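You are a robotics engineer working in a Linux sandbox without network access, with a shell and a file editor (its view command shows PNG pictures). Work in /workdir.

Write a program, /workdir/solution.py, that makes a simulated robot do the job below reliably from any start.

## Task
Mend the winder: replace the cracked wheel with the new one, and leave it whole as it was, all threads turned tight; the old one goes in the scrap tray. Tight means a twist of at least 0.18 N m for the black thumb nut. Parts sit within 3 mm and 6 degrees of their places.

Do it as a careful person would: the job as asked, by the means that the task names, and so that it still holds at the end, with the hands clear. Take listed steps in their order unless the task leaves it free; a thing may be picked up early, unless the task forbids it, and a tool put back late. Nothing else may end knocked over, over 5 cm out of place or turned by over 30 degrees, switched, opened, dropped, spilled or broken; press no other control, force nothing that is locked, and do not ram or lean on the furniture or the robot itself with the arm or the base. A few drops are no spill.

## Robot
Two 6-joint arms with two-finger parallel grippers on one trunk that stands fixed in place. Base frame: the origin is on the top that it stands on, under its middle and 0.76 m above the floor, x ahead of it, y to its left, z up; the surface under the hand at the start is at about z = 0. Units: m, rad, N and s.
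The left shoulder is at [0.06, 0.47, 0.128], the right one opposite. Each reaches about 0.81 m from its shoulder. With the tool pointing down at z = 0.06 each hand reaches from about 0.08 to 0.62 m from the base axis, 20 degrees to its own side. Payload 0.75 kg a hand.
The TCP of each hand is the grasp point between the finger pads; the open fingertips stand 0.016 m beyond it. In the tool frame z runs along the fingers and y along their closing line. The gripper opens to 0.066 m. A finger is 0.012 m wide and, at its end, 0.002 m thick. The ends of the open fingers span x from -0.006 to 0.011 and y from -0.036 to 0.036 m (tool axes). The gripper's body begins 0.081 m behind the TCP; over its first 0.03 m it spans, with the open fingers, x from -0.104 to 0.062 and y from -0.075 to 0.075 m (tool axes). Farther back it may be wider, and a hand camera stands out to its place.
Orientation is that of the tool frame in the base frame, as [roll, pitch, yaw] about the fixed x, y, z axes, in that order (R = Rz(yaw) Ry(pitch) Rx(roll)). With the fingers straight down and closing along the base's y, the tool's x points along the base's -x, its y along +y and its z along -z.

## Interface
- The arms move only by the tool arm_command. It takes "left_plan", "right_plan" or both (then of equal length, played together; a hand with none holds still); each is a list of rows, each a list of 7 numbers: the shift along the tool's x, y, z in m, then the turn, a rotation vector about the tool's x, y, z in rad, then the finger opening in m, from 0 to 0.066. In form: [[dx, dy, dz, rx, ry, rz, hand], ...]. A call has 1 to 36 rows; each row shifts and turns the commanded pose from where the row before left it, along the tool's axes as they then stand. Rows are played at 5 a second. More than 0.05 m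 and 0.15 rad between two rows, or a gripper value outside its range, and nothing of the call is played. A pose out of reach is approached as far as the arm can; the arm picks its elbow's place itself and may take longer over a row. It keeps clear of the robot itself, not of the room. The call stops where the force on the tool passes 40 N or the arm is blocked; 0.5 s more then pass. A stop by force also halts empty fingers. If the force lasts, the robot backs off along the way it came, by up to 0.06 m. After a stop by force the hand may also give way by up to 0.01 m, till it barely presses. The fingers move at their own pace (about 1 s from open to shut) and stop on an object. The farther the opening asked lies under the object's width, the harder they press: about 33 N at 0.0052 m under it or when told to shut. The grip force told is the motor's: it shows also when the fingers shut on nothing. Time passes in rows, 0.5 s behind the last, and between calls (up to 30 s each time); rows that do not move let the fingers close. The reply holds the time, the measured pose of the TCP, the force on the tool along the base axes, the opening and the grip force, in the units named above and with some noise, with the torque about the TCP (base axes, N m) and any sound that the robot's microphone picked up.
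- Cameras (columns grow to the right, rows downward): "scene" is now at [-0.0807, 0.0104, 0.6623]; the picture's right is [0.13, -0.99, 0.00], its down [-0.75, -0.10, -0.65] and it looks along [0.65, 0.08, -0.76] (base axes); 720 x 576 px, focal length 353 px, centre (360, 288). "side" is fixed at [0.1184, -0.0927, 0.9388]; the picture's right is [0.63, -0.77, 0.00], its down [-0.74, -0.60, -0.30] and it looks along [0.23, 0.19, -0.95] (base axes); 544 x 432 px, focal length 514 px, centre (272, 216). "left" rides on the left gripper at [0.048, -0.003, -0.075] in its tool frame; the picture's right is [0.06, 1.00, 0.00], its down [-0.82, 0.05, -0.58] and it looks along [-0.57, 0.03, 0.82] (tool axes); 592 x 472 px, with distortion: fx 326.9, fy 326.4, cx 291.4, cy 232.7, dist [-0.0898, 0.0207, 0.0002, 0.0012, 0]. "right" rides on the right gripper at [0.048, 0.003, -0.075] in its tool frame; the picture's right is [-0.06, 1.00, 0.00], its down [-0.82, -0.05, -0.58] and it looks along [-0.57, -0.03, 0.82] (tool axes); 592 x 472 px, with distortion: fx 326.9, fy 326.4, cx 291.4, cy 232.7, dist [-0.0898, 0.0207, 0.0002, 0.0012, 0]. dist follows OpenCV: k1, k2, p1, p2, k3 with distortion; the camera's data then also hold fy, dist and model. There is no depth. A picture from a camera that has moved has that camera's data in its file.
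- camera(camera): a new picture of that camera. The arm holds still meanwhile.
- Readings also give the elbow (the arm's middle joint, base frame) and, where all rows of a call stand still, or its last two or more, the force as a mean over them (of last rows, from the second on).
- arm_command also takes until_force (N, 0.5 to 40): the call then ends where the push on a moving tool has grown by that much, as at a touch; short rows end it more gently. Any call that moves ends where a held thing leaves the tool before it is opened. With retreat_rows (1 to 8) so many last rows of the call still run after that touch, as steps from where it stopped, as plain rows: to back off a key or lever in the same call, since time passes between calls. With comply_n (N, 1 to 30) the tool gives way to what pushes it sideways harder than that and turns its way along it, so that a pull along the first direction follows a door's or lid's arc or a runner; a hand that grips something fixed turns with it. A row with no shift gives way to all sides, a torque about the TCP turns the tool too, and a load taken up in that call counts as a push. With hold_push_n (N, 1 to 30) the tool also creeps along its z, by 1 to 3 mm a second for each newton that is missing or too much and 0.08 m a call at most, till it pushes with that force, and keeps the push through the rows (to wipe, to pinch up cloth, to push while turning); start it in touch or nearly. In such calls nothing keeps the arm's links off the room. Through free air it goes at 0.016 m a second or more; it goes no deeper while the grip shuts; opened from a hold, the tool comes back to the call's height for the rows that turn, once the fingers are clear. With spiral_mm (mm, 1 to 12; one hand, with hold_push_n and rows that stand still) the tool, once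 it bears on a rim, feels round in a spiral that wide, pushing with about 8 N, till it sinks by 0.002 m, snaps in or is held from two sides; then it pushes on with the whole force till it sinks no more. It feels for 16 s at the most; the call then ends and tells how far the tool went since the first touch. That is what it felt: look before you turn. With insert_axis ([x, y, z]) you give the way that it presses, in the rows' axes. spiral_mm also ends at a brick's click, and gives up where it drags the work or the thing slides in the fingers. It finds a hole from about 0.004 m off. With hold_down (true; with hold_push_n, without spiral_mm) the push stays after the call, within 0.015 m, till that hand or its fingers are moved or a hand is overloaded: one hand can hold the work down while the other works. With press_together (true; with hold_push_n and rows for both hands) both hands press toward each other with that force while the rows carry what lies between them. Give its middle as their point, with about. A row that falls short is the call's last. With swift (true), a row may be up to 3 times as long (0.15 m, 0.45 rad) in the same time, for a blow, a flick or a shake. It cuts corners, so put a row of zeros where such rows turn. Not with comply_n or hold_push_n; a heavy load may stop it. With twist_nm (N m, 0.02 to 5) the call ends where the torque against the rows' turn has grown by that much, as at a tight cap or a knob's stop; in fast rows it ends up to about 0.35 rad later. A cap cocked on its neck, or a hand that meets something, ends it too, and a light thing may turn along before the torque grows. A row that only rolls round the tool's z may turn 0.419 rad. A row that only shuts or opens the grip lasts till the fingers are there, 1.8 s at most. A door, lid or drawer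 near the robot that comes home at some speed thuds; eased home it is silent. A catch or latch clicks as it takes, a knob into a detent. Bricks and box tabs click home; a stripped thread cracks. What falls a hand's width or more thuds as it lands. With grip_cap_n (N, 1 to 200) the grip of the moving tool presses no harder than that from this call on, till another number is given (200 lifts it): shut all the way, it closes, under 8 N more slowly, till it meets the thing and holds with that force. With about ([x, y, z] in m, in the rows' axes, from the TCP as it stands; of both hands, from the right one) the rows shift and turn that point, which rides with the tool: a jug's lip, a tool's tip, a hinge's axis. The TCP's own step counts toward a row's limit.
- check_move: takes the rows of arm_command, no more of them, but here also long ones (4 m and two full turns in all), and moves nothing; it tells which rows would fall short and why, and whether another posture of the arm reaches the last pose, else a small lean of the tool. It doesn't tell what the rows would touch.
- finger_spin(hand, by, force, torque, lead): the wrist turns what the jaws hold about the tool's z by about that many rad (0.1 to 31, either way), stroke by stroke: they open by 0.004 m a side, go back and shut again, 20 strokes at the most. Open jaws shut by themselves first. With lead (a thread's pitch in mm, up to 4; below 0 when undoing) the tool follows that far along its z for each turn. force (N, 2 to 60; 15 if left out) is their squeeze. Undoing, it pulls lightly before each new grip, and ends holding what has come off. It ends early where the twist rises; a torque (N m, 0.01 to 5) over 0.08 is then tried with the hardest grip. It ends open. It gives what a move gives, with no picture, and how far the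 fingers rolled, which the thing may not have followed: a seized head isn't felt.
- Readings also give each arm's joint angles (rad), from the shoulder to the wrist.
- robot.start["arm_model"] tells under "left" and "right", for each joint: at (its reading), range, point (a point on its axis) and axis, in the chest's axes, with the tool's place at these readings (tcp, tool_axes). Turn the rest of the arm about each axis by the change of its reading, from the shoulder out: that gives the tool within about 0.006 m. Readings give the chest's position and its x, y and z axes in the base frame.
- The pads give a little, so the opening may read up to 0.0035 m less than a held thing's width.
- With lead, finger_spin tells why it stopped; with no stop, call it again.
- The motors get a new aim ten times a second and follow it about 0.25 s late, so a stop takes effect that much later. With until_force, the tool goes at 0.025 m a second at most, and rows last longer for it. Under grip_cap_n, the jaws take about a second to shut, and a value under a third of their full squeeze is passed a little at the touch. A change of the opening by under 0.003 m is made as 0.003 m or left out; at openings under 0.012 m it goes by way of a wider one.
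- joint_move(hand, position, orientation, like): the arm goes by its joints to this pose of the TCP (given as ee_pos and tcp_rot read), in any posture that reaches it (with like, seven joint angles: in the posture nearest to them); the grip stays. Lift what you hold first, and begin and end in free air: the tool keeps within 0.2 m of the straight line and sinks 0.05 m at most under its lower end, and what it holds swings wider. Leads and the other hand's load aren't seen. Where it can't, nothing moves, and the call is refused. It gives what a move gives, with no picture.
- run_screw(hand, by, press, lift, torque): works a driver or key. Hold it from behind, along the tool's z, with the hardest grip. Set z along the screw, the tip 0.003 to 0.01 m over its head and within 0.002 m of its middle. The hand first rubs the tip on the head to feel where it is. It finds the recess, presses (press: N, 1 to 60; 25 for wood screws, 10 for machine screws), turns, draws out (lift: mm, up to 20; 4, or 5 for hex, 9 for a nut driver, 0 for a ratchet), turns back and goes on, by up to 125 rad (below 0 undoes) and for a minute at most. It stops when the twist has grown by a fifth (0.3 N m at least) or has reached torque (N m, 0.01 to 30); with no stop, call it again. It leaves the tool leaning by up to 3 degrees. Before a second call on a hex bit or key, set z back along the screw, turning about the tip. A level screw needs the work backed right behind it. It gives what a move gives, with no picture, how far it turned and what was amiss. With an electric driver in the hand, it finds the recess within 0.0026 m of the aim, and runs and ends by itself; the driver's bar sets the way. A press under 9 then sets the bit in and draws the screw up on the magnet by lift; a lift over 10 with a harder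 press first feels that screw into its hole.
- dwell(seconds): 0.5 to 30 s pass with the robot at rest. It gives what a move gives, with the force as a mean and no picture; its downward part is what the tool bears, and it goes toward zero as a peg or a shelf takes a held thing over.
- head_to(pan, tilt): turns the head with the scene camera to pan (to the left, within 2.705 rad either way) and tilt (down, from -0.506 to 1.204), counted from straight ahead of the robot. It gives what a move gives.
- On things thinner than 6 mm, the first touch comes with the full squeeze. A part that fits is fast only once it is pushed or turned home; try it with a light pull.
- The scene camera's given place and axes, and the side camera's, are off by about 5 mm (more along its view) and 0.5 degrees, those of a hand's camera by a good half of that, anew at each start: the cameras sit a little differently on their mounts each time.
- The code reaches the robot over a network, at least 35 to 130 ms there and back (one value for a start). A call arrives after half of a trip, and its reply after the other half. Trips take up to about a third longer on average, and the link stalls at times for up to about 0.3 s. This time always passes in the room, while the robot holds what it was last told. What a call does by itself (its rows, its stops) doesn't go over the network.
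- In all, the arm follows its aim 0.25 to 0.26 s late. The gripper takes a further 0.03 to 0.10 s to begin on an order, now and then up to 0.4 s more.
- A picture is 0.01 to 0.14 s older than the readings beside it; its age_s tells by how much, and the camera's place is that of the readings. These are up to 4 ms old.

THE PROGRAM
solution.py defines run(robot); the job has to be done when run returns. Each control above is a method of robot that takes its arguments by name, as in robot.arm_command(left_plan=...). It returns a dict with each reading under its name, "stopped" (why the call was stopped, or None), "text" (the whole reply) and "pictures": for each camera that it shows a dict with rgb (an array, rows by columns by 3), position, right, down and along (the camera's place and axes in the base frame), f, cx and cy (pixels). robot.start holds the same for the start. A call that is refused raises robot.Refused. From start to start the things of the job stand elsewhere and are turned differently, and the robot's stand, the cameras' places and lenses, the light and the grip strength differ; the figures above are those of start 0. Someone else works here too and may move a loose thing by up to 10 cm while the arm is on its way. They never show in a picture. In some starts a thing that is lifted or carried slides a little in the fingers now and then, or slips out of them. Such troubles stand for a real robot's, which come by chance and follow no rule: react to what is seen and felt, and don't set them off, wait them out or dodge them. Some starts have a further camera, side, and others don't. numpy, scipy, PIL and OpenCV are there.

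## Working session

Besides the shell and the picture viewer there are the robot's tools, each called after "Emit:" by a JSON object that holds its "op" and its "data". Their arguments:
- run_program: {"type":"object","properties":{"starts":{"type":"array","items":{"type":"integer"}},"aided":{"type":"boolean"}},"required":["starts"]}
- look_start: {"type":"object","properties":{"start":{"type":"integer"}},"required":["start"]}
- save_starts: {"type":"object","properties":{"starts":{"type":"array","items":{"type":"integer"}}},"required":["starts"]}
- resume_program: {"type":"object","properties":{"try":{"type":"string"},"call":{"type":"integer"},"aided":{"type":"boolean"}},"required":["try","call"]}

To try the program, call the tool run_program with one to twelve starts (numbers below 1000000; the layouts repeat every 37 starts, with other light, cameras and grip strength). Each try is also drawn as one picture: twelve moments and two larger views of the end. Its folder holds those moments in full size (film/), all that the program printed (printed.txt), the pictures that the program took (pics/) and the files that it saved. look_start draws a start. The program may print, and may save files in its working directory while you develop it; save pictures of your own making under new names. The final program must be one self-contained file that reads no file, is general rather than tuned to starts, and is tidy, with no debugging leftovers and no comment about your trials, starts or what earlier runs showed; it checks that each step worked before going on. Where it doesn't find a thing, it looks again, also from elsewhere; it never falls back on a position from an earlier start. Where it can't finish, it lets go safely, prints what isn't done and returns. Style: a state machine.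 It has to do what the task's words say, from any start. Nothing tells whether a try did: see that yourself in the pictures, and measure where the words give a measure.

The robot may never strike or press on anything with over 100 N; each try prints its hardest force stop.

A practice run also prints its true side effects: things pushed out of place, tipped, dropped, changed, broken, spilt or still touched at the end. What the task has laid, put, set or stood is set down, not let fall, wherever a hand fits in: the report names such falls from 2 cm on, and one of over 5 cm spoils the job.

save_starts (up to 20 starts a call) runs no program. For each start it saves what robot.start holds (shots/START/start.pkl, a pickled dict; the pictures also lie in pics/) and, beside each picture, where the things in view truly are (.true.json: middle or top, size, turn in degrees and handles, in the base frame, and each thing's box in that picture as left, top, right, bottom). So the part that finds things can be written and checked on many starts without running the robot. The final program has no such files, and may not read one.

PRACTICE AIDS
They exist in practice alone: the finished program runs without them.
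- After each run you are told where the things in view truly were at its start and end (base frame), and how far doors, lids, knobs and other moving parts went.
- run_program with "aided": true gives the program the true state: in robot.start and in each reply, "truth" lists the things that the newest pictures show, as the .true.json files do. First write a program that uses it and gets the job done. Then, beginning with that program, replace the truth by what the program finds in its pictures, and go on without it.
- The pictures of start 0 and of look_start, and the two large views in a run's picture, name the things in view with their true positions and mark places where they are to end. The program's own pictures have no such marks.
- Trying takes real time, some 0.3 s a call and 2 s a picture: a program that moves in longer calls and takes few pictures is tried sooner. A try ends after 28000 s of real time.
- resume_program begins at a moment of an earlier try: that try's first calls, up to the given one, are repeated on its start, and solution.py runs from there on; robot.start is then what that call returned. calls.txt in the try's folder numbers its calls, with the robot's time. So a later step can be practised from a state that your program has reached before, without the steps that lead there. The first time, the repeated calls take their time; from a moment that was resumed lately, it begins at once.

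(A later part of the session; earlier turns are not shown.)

```bash
cd /workdir; sed -n 330,611p src/e_job.py; cat dev/tail1.py; cat dev/rp.py; cat dev/mk1.sh
```

```text
        arm.doubt_winder(0.5)
        self.rise(arm)
        self.look(arm)

    def take(self, arm, part):
        self.approach(arm, part)
        self.close(arm, part)
        self.carry_off(arm, part)

    def fetch(self, part, target):
        """Take the part in a hand that reaches `target`, passing it over the board if need be."""
        if min(max(arm.span(part.place), arm.span(target)) for arm in self.arms) > FULL_SPAN:
            giver, taker = (min(self.arms, key=lambda arm: arm.span(T)) for T in (part.place, target))
            if giver is not taker and taker.span(part.place) > FULL_SPAN:
                self.take(self.engage(giver), part)
                self.park(part, self.arms)
        self.take(self.hand_for(part.place, target), part)

    def let_go(self, part, seated=False):
        arm, T = part.arm, part.pose()
        arm.play(arm.rows_bearing())
        part.put(level(*T[:3, 3], yaw_of(T)), seated)
        arm.grip(part.opening)

    def set_down(self, part, place):
        """Lower the part, which hangs over `place`, till it stands; let go and see it standing."""
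        arm, z = part.arm, place[2, 3]
        arm.reach(raised(part.tool_at(place), 12), within=3, tries=2, step=10)
        self.look(arm)
        for _ in range(4):
            reached = arm.sink(part.held[:3, 3], z, press=6)
            if reached > z + 4:
                raise Trouble(f'something is in the way of the {part.name}')
            if reached > z - 3:
                break
            z = reached
        self.let_go(part)
        arm.move(raised(arm.tool(), 28), step=5)
        self.find(arm, part)

    def park(self, part, arms=()):
        arm = part.arm
        place = self.facing(arm, part, self.free_place(part, arms or [arm]))
        self.travel(arm, part.tool_at(place))
        self.set_down(part, place)

    def slip_on(self, part):
        """Bring the carried part onto its pin or pins."""
        arm = part.arm
        entry = self.facing(arm, part, raised(part.seat, part.pin - part.seat[2, 3]))
        self.travel(arm, part.tool_at(entry))
        for _ in range(4):
            self.look(arm)
            arm.reach(raised(part.tool_at(entry), 9), within=3, step=8)
            self.look(arm)
            foot = part.held[:3, 3]
            arm.line_up(part.tool_at(entry), foot, 6)
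            z = arm.sink(foot, part.pin, press=6)
            for radius in (3, 4, 5, 6, 7):
                if z > part.pin - 2.5:
                    z = arm.rub(foot, entry[:3, 3], radius)
            arm.doubt_winder(0.5)
            if z <= part.pin - 2.5:
                return entry
            self.rise(arm)
        raise Trouble(f'the {part.name} does not go onto its place')

    def slide_home(self, part):
        """Put the carried wheel or bridge on its seat, let go and see it lying there."""
        arm, entry = part.arm, self.slip_on(part)
        foot, seat = part.held[:3, 3], part.seat[2, 3]
        arm.move(raised(part.tool_at(entry), seat - part.pin), step=2.5, free=False)
        z = arm.sink(foot, seat, press=4)
        for radius in (3, 5, 7):
            if z > seat + 2:
                arm.sink(foot, seat, press=8)
                z = arm.rub(foot, entry[:3, 3], radius)
        if z > seat + 4:
            raise Trouble(f'the {part.name} does not slide home')
        self.let_go(part, seated=True)
        self.rise(arm)
        self.check_seat(arm, part)

    def check_seat(self, arm, part):
        """See from up to three sides whether the part lies on its seat."""
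        for turn in (0, 1.2, -2.4):
            if turn:
                arm.move(arm.tool() @ level(0, 0, 0, turn))
            if self.sight(arm, self.look(arm), part, part.seat, rise=3):
                off = part.place[:3, 3] - part.seat[:3, 3]
                if norm(off[:2]) < 2.5 and -4 < off[2] < 2.2:
                    part.place = part.seat
                    return
        part.put(part.place)
        raise Trouble(f'the {part.name} does not lie on its seat')

    def wind_back(self, arm, nut, to):
        """Open the fingers round the nut on its stud and grip it anew, at the start of a stroke."""
        z = max(nut.place[2, 3] + nut.grip - 0.5, nut.seat[2, 3] + 6)
        arm.play(arm.rows_bearing() + arm.rows_still(3, 42))
        if arm.height() < nut.seat[2, 3] + 4 and arm.settle(TIPS, z + 1, 3, tries=5) < nut.seat[2, 3] + 3:
            raise Trouble('the fingers hang too low to turn the nut')
        arm.play(arm.rows_rolling(to - arm.roll()))
        arm.line_up(level(*nut.seat[:2, 3], z + TIP, yaw_of(arm.tool())) @ DOWN, TIPS, 0)
        arm.settle(TIPS, z, 2.2)
        self.close(arm, nut)

    def thread(self, nut, turn):
        """Keep count of the nut's height on its stud as it is turned clockwise."""
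        height = nut.place[2, 3] - nut.seat[2, 3] - PITCH * turn / (2 * math.pi)
        nut.place = raised(nut.seat, np.clip(height, 0, THREAD))

    def unscrew(self, arm, nut):
        """Turn the nut stroke by stroke under a light pull, till it follows that pull."""
        self.approach(arm, nut)
        for _ in range(14):
            self.wind_back(arm, nut, SWEEP)
            before, pull = arm.height(), -arm.friction[1, SHOULDER] - 0.012
            arm.play(arm.rows_bearing(pull) + arm.rows_rolling(-SWEEP - arm.roll()) + arm.rows_still(2))
            for _ in range(2):
                if 1.8 < arm.height() - before < 4.5:
                    arm.play(arm.rows_bearing(pull - 0.003) + arm.rows_still(2))
            if arm.height() - before > 4:
                nut.place = raised(nut.place, arm.height() - before)
                return self.carry_off(arm, nut)
            self.thread(nut, -2 * SWEEP)
        raise Trouble(f'the {nut.name} does not come off')

    def screw_down(self, arm, nut):
        """Turn the nut in steps that shorten as its twist grows, till a fresh grip finds it tight."""
        free, twists, aim = [0.05], [], TIGHT + 0.08
        for _ in range(15):
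            self.wind_back(arm, nut, -SWEEP)
            rows, step = arm.rows_bearing(arm.friction[1, SHOULDER]), 0.06
            twists.append(0.0)
            while arm.roll() + step < SWEEP + 0.1 and min(twists[-2:]) < aim - 0.02:
                arm.play(rows + arm.rows_rolling(step))
                self.thread(nut, step)
                twist = arm.twist()
                if twist < 0.12:
                    free.append(twist)
                twists.append(twist - max(np.median(free), 0))
                longest = 0.12 if max(twists[-8:]) > 0.14 else 0.38
                rows, step = [], np.clip((aim - twists[-1]) / SEAT_RATE, 0.03, longest)
            if arm.roll() < 0.3 - SWEEP:
                print(f'The {nut.name} is tight, at about {np.mean(twists[-2:]):.2f} N m.')
                nut.place = nut.seat
                return arm.play(arm.rows_bearing())
        raise Trouble(f'the {nut.name} does not come tight')


class Job(Hands):
    """The state machine. Each state does what is still to do of its step and names the next state."""

    def __init__(self, robot):
        super().__init__(robot)
        self.interrupted, self.tight = 'undo_nuts', []

    def run(self, state='survey'):
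        setbacks = 0
        while state != 'done':
            try:
                state = getattr(self, state)()
            except (Trouble, self.robot.Refused) as trouble:
                print(f'Setback in {state}: {trouble}.')
                setbacks += 1
                if state not in ('survey', 'recover'):
                    self.interrupted = state
                state = 'recover' if setbacks <= SETBACKS else 'give_up'

    def survey(self):
        """Find the winder, the bare board and whatever is missing."""
        for arm in sorted(self.arms, key=lambda arm: arm is not self.active):
            self.rest(arm)
        found = self.overview()
        for pan, tilt in ((0, 0.95), (0.5, 0.9), (-0.5, 0.9), (0, 0.7)):
            if found is None:
                self.robot.head_to(pan=pan, tilt=tilt)
                found = self.overview()
        if found is None:
            raise Trouble('the winder is not to be seen')
        view, eye = found
        for arm in self.arms:
            arm.assume_winder(view.place @ inv(eye))
        self.chart_board(view, eye)
        for part in self.parts:
            if part.lost:
                for place in self.candidates(view, eye, part, (0, 0), 400)[:1]:
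                    part.put(place)
        for part in self.parts:
            if part.arm:
                self.engage(part.arm)
                self.park(part)
        for part in self.parts:
            if part.lost:
                raise Trouble(f'the {part.name} is not to be seen')
        return self.interrupted

    def undo_nuts(self):
        for nut in self.nuts:
            if nut.seated:
                self.unscrew(self.hand_for(*(n.seat for n in self.nuts), self.tray.place), nut)
                self.park(nut)
        return 'lift_bridge'

    def lift_bridge(self):
        if self.bridge.seated:
            self.take(self.hand_for(self.bridge.seat), self.bridge)
            self.park(self.bridge)
        return 'scrap_wheel'

    def scrap_wheel(self):
        if self.in_tray(self.old):
            return 'fit_wheel'
        self.fetch(self.old, self.tray.place)
        arm = self.old.arm
        for _ in range(4):
            place = self.facing(arm, self.old, raised(self.tray.place, 4))
            self.travel(arm, self.old.tool_at(place))
            if self.find(arm, self.tray) < 10:
                self.set_down(self.old, place)
                return 'scrap_wheel'
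        raise Trouble('the scrap tray does not stay in place')

    def fit_wheel(self):
        if not self.new.seated:
            self.fetch(self.new, self.new.seat)
            self.slide_home(self.new)
        return 'fit_bridge'

    def fit_bridge(self):
        if not self.bridge.seated:
            self.fetch(self.bridge, self.bridge.seat)
            self.slide_home(self.bridge)
        return 'screw_nuts'

    def screw_nuts(self):
        for nut in self.nuts:
            if nut in self.tight:
                continue
            if nut.seated:
                arm = self.hand_for(nut.seat)
                self.approach(arm, nut)
            else:
                self.fetch(nut, nut.seat)
                arm = nut.arm
                self.slip_on(nut)
                arm.sink(nut.held[:3, 3], nut.seat[2, 3] + THREAD, press=2)
                self.let_go(nut, seated=True)
                nut.place = raised(nut.seat, THREAD)
            self.screw_down(arm, nut)
            arm.grip(nut.opening)
            self.rise(arm)
            self.check_seat(arm, nut)
            self.tight.append(nut)
        return 'withdraw'

    def withdraw(self):
        self.rest(self.active)
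        print('The winder is mended and the cracked wheel lies in the scrap tray.')
        return 'done'

    def recover(self):
        """Free the hands from whatever they touch; the survey then sorts things out."""
        for arm in self.arms:
            part = self.carried(arm)
            if part:
                arm.play(arm.rows_bearing() + arm.rows_still(3))
                if arm.gap < part.width - 4:
                    part.put(part.pose())
                    part.lost = True
            elif arm.opening < 28:
                arm.grip(max(arm.gap + 9, 28))
        return 'survey'

    def give_up(self):
        print('Giving up.')
        return 'done'


def run(robot):
    Job(robot).run()


import pickle, io, base64
np.set_printoptions(precision=1, suppress=True, linewidth=200)
CP = None
TR = []
class Rec:
    def __init__(s, robot): s.r=robot; s.start=robot.start; s.Refused=robot.Refused; s.log=[]; s.n0=0; s.t=0; s.depth=0
    def __getattr__(s, n):
        def f(**k):
            try: r=getattr(s.r,n)(**k)
            except s.Refused as e:
                s.log.append((n,k,str(e))); note('REFUSED',n,e); raise
            s.t=r.get('t',s.t)
            s.log.append((n,k,{**r,'pictures':{c:{**p,'rgb':cv2.imencode('.png',p['rgb'])[1] if not isinstance(s.r,Replay) else None} for c,p in r.get('pictures',{}).items()}}))
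            extra=[l for l in r['text'].split('\n') if n!="camera" and "joints allow" not in l and "stops so far" not in l and not l.startswith(('left_','right_','chest','head','t:'))]
            if r['stopped'] or extra: note('!!',n,r['stopped'],extra)
            return r
        return f
    def n(s): return s.n0+len(s.log)
    def dump(s,name,obj):
        class P(pickle.Pickler):
            def persistent_id(p,o):
                if o is s: return 'ROBOT'
                if isinstance(o,type) and globals().get(o.__name__) is o and o.__module__==Rec.__module__: return o.__name__
                if isinstance(o,list):
                    for k in ('NUT','BRIDGE','TRAY','WINDER','BOARD'):
                        if globals().get(k) is o: return k
                return None
        if not isinstance(s.r,Replay):
            with open(f'cp_{s.n():03d}_{name}.pkl','wb') as f: P(f).dump((s.n(),name,obj))
    def load(s,data):
        class U(pickle.Unpickler):
            def persistent_load(u,k): return s if k=='ROBOT' else globals()[k]
        s.n0,name,obj=U(io.BytesIO(base64.b64decode(data))).load(); return name,obj
class Replay:
    class Refused(Exception): pass
    class End(BaseException): pass
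    def __init__(s,path): s.start,s.log,s.cp=pickle.load(open(path,'rb')); s.i=0
    def __getattr__(s,n):
        def f(**k):
            if s.i>=len(s.log) or s.log[s.i][0]!=n: raise Replay.End()
            r=s.log[s.i][2]; s.i+=1
            if isinstance(r,str): raise s.Refused(r)
            return {**r,'pictures':{c:{**p,'rgb':cv2.imdecode(p['rgb'],1)} for c,p in r['pictures'].items()}}
        return f
def note(*a):
    TR.append(f'{R.n():4d} {R.t:5.0f} '+' '*R.depth+' '.join(str(x) for x in a))
def show(x):
    if isinstance(x,Part): return x.name
    if isinstance(x,Arm): return x.side
    if isinstance(x,np.ndarray) and x.shape==(4,4): return f'{x[:3,3]}/{yaw_of(x):.2f}'
    if isinstance(x,float): return f'{x:.2f}'
    if isinstance(x,(View,list,tuple,np.ndarray)): return ''
    return str(x)
def traced(cls,name,after=None,before=True):
    f=getattr(cls,name)
    def g(self,*a,**k):
        n0=R.n()
        if before: note(name,*map(show,a)); R.depth+=1
        try: r=f(self,*a,**k)
        except Trouble as e:
            if not getattr(e,'told',0): note('TROUBLE in',name,e); e.told=1
            raise
        finally: R.depth-=before
        if after:
            t=after(self,r,R.n()-n0,*a)
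            if t: note(name+':',t)
        return r
    setattr(cls,name,g)
def where(a): 
    T=a.tool(); return f'tip {apply(T,TIPS)} yaw {yaw_of(T):.2f} tilt {math.degrees(tilt_of(T)):.1f} gap {a.gap:.1f}'
LAST=[]
_fit=Fit.__init__
def fit_init(self,*a,**k): _fit(self,*a,**k); LAST.append(self)
Fit.__init__=fit_init
def fits():
    t=' '.join(f'{f.share:.2f}/{f.count}' for f in LAST); LAST.clear(); return t
_look=Bench.look
VIEWS={}
def look(self,arm):
    LAST.clear(); before=arm.tool()
    try: v=_look(self,arm)
    except Trouble: note('look failed',fits()); raise
    p=self.carried(arm)
    note('look',fits(),'jump',arm.tool()[:3,3]-before[:3,3],where(arm),*([] if not p else ['held',p.held[:3,3]-p.hold()[:3,3],np.degrees(turn_of(p.held@DOWN))]))
    if isinstance(R.r,Replay): v.eye=arm.eye(); v.scenery=self.scenery(); VIEWS[R.n()]=v
    return v
Bench.look=look
traced(Bench,'sight',lambda s,r,n,arm,v,p,g,*a:f'{p.name} {r} {fits()} {show(p.place)} from {show(g)}',False)
traced(Bench,'candidates',lambda s,r,n,v,e,p,*a:f'{p.name} {[show(x) for x in r]}',False)
traced(Bench,'overview',lambda s,r,n:fits()+' '+(show(r[0].place@inv(r[1])) if r else 'none'),False)
traced(Bench,'free_place',lambda s,r,n,*a:show(r),False)
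for m in HAND_METHODS if 'HAND_METHODS' in globals() else ('calibrate','rest','approach','carry_off','set_down','slip_on','slide_home','check_seat','unscrew','screw_down','let_go','hunt','upright'):
    if hasattr(Hands,m): traced(Hands,m)
traced(Hands,'close',lambda s,r,n,arm,*a:where(arm)+f' roll {arm.roll():.2f} M {arm.twist():.2f}',False)
traced(Arm,'twist',lambda s,r,n:(f'{r:.2f} roll {s.roll():.2f} '+where(s)) if r>0.1 else None,False)
traced(Arm,'line_up',lambda s,r,n,g,p,h,*a:f'{n} calls miss {s.miss(g,p)} h {s.height(p)-apply(g,p)[2]:.1f}',False)
traced(Arm,'sink',lambda s,r,n,p,z,*a:f'to {z:.1f} at {apply(s.tool(),p)}',False)
traced(Arm,'rub',lambda s,r,n,p,t,rad:f'{rad} at {apply(s.tool(),p)}',False)
def state(name):
    f=getattr(Job,name)
    def g(self):
        R.dump(name,self); note('=====',name); return f(self)
    setattr(Job,name,g)
for m in ('survey','undo_nuts','lift_bridge','scrap_wheel','fit_wheel','fit_bridge','screw_nuts','inspect','withdraw','recover','give_up'):
    if hasattr(Job,m): state(m)
_run=run
def run(robot):
    global R
    R=Rec(robot)
    try:
        cp=robot.cp if isinstance(robot,Replay) else CP
        if cp:
            name,job=R.load(cp); job.run(name)
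        else: _run(R)
    finally:
        if not isinstance(robot,Replay):
            open('trace.txt','w').write('\n'.join(TR)+'\n')
            pickle.dump((robot.start,R.log,CP),open('log.pkl','wb'))
"""usage: from rp import *; job=replay(run, upto)"""
import sys,glob
exec(''.join(open(f).read() for f in sorted(glob.glob('/workdir/src/[a-z]_*.py')))+open('/workdir/dev/tail1.py').read(),globals())
FITS=[]
_fi=Fit.__init__
def _fi2(self,view,edges_at,guess,doubt,reaches,start=None):
    _fi(self,view,edges_at,guess,doubt,reaches,start); self.view,self.edges_at,self.guess,self.start,self.call=view,edges_at,guess,start,R.n(); FITS.append(self)
Fit.__init__=_fi2
def replay(run,upto=None):
    r=Replay(f'/workdir/runs/{run}/log.pkl')
    if upto: r.log=r.log[:upto]
    FITS.clear(); TR.clear()
    try: globals()['run'](r)
    except Replay.End: pass
def bright(v): return np.clip(255*(v.rgb/np.percentile(v.rgb,99.5))**0.7,0,255).astype(np.uint8)[:,:,::-1].copy()
def draw(f,S=1.5,which=('guess','start','pose')):
    im=cv2.resize(bright(f.view),None,fx=S,fy=S,interpolation=cv2.INTER_CUBIC)
    for w,c in (('guess',(0,255,255)),('start',(255,128,0))):
        T=getattr(f,w)
        if w in which and T is not None:
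            for p in f.edges_at(T).pixels: cv2.circle(im,tuple(np.round((p+.5)*S-.5).astype(int)),1,c,-1)
    if hasattr(f,'edges'):
        for p,g in zip(f.edges.pixels,f.good): cv2.circle(im,tuple(np.round((p+.5)*S-.5).astype(int)),1,(0,255,0) if g else (0,0,255),-1)
    cv2.putText(im,f'{f.call} {f.share:.2f}/{f.count}',(5,20),0,.6,(255,255,255),2)
    return im
def sheet(ims,cols,out='/workdir/dev/a.png'):
    ims=list(ims)
    while len(ims)%cols: ims.append(ims[0]*0)
    cv2.imwrite(out,np.vstack([np.hstack(ims[i:i+cols]) for i in range(0,len(ims),cols)]))
#!/bin/bash
# mk1.sh [checkpoint.pkl] [extra.py]: traced build
cd /workdir
cat src/[a-z]_*.py dev/tail1.py > solution.py
[ -n "$1" ] && echo "CP='$(base64 -w0 $1)'" >> solution.py
[ -n "$2" ] && cat $2 >> solution.py
python3 -c "exec(open('/workdir/solution.py').read())" && echo built
```

```bash
cd /workdir; cat dev/t13.py; grep -h "candidates" runs/01[89]_*/trace.txt runs/020_*/trace.txt | awk '$1>3' | cut -c1-150 | head -30; grep -h "sight: cracked\|sight: scrap" runs/020_*/trace.txt | cut -c1-150 | head -24; ls runs/020_start24 runs/020_start24/pics | head -40
```

```text
import glob,pickle,sys
exec(''.join(open(f'/workdir/src/{f}.py').read() for f in ('a_geom','b_model','c_vision','d_arm')))
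np.set_printoptions(precision=1,suppress=True,linewidth=200)
class Rb: pass
def fitf(view,T,S,gap,multi):
    starts=rough_poses(view,finger_edges(view,T,gap),T,S) if multi else [T]
    fs=[Fit(view,lambda T:finger_edges(view,T,gap),T,S,(10,6,4,2.5) if multi else (20,8,4,2.5),s) for s in starts]
    return max(fs,key=lambda f:f.count)
for rn in sorted(glob.glob('/workdir/runs/0[12][890]_*')):
    if '/010' in rn: continue
    st,lg,cp=pickle.load(open(rn+'/log.pkl','rb'))
    rb=Rb(); rb.start=st
    for side in ('left','right'):
        arm=Arm(rb,side)
        pics=[(st['pictures'][side],st[side+'_finger_gap'])]+[({**r['pictures'][side],'rgb':cv2.imdecode(r['pictures'][side]['rgb'],1)},lg[i-1][2][side+'_finger_gap']) for i,(n,k,r) in enumerate(lg) if n=='camera' and k['camera']==side][:3]
        if len(pics)<4: continue
        T,G,S=arm.expect(lambda e:inv(arm.lens(e))); S+=spread([0.1]*3,[0.001]*3)
        vs=[View(p) for p,g in pics]; gap=pics[1][1]*1000
        m=View(pics[0][0]); m.rgb=np.max([v.rgb for v in vs[1:]],0)
        fm=fitf(m,T,S,gap,True)
        old=fitf(vs[1],T,S,gap,False); sing=[fitf(v,T,S,g*1000,True) for v,(p,g) in zip(vs,pics)]
        d=lambda f:(inv(f.pose@pose((0,0,TIP)))@fm.pose@pose((0,0,TIP)))[:3,3]
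        print(rn[-11:],side[0],'max %.2f'%fm.share,(inv(T@pose((0,0,TIP)))@fm.pose@pose((0,0,TIP)))[:3,3],'| old %.2f %.1f'%(old.share,norm(d(old))),'| single',' '.join('%.2f/%.1f'%(f.share,norm(d(f))) for f in sing))
 212   425 candidates: bridge ['[-28.  32.   9.]/2.97', '[392. 260.   9.]/-2.18', '[400. 202.   9.]/2.53', '[-390.  400.    9.]/1.57']
 220   450  candidates: bridge ['[-42.  28.   9.]/2.79', '[ -6. -24.   9.]/1.57', '[ 14. -82.   9.]/2.27', '[-164.   12.    9.]/1.48']
 222   452  candidates: bridge ['[-40.2  31.8   9. ]/2.88', '[ -2.2 -20.2   9. ]/1.48', '[-182.2   35.8    9. ]/2.97']
 227   458  candidates: bridge ['[-41.5  28.3   9. ]/2.88', '[ -1.5 -61.7   9. ]/-2.79', '[16.5 22.3  9. ]/-2.18', '[-173.5   12.3    9. ]/1.48']
 232   473 candidates: bridge ['[-34.  34.   9.]/2.97', '[392. 260.   9.]/-2.18', '[400. 202.   9.]/2.53', '[-390.  400.    9.]/1.57']
 240   498  candidates: bridge ['[-42.  28.   9.]/2.88', '[ 10. -74.   9.]/2.27', '[ -6. -18.   9.]/1.57', '[-168.    6.    9.]/1.48']
 242   500  candidates: bridge ['[-41.5  30.7   9. ]/2.88', '[ -1.5 -19.3   9. ]/1.48', '[-175.5   18.7    9. ]/1.48']
 154   329  candidates: bridge ['[101.1 122.7   9. ]/-1.57', '[101.1 182.7   9. ]/-1.57', '[99.1 62.7  9. ]/-1.66']
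 213   440  candidates: bridge ['[102.6 121.5   9. ]/-1.57', '[102.6 181.5   9. ]/-1.57', '[98.6 61.5  9. ]/-1.66']
 247   513  candidates: bridge ['[102.  124.9   9. ]/-1.57', '[102.  184.9   9. ]/-1.57', '[84.  68.9  9. ]/-2.09']
 230   452  candidates: far nut ['[ 62.  152.4   9. ]/-0.00']
 234   462 candidates: far nut ['[394. -14.   9.]/-0.00', '[124. 166.   9.]/-0.00', '[-326.  400.    9.]/-0.00']
 214   440  candidates: bridge ['[79.4 99.3  9. ]/-1.57', '[ 79.4 159.3   9. ]/-1.57', '[77.4 39.3  9. ]/-1.66']
 216   442  candidates: bridge ['[78.8 96.8  9. ]/-1.57', '[76.8 36.8  9. ]/-1.66', '[ 80.8 156.8   9. ]/-1.57']
 149   318 sight: scrap tray True 1.00/116 [  6.6 194.8   7. ]/-0.00 from [  4. 194.   9.]/-0.00
 156   330  sight: cracked wheel True 1.00/54 [  1.8 197.5  13. ]/0.00 from [  1.9 197.4  13.1]/0.00
 162   333 sight: scrap tray True 0.94/127 [  5.9 194.2   7.4]/-0.00 from [  2. 196.   9.]/-0.00
 169   344  sight: cracked wheel True 0.98/51 [ -2.2 198.2  13.8]/0.00 from [ -1.9 197.9  13.9]/0.00
 171   356 sight: scrap tray True 0.92/121 [  5.8 194.4   7.4]/-0.00 from [  4. 196.   9.]/-0.00
 178   366  sight: cracked wheel True 1.00/52 [  0.6 196.2  13.8]/0.00 from [  1.2 197.6  13.8]/0.00
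 160   326 sight: scrap tray True 0.97/128 [  6.8 194.1   7.4]/-0.00 from [  2. 194.   9.]/-0.00
 167   336  sight: cracked wheel True 1.00/51 [ -1.9 194.2  14.1]/0.01 from [ -1.7 194.   14.1]/0.01
 167   351 sight: scrap tray True 0.92/157 [  6.1 194.2   7. ]/-0.01 from [  2. 194.   9.]/-0.00
 174   362  sight: cracked wheel True 1.00/52 [ -1.9 196.7  13.6]/0.00 from [ -1.8 196.8  13.7]/0.00
 158   332 sight: scrap tray True 1.00/123 [  2.  194.8   7.6]/-0.00 from [  2. 194.   9.]/-0.00
 165   343  sight: cracked wheel True 0.96/55 [ -1.4 195.2  13.6]/0.00 from [ -1.1 194.9  13.7]/0.00
 169   351 sight: scrap tray True 1.00/128 [  5.4 195.7   6.5]/-0.01 from [  2. 194.   9.]/-0.00
 176   362  sight: cracked wheel True 0.98/54 [ -1.8 193.   12.8]/0.00 from [ -1.6 193.1  13. ]/0.00
 159   333 sight: scrap tray True 1.00/125 [  7.5 194.3   7.4]/-0.01 from [  4. 194.   9.]/-0.00
 166   344  sight: cracked wheel True 0.94/51 [  2.2 194.8  13.6]/0.01 from [  2.1 195.2  13.8]/0.01
 170   355 sight: scrap tray True 0.95/138 [  5.9 194.8   8. ]/-0.00 from [  6. 196.   9.]/-0.00
 177   366  sight: cracked wheel True 0.94/48 [  3.8 197.8  14. ]/0.00 from [  3.8 198.4  14.1]/0.00
 174   357 sight: scrap tray True 0.98/124 [  6.6 194.6   7.5]/-0.00 from [  2. 196.   9.]/-0.00
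 181   368  sight: cracked wheel True 0.96/52 [ -0.1 194.3  13.8]/-0.00 from [ -0.1 194.6  13.8]/-0.00
runs/020_start24:
calls.txt
cp_000_survey.pkl
cp_003_undo_nuts.pkl
cp_117_lift_bridge.pkl
cp_136_scrap_wheel.pkl
cp_156_fit_wheel.pkl
cp_156_scrap_wheel.pkl
cp_187_fit_bridge.pkl
cp_209_screw_nuts.pkl
cp_598_withdraw.pkl
film
film.png
log.pkl
pics
printed.txt
solution.py
trace.txt

runs/020_start24/pics:
000_left.json
000_left.png
000_right.json
000_right.png
000_scene.json
000_scene.png
000_side.json
000_side.png
004_scene.json
004_scene.png
007_left.json
007_left.png
009_left.json
009_left.png
012_left.json
012_left.png
014_left.json
014_left.png
016_left.json
016_left.png
```

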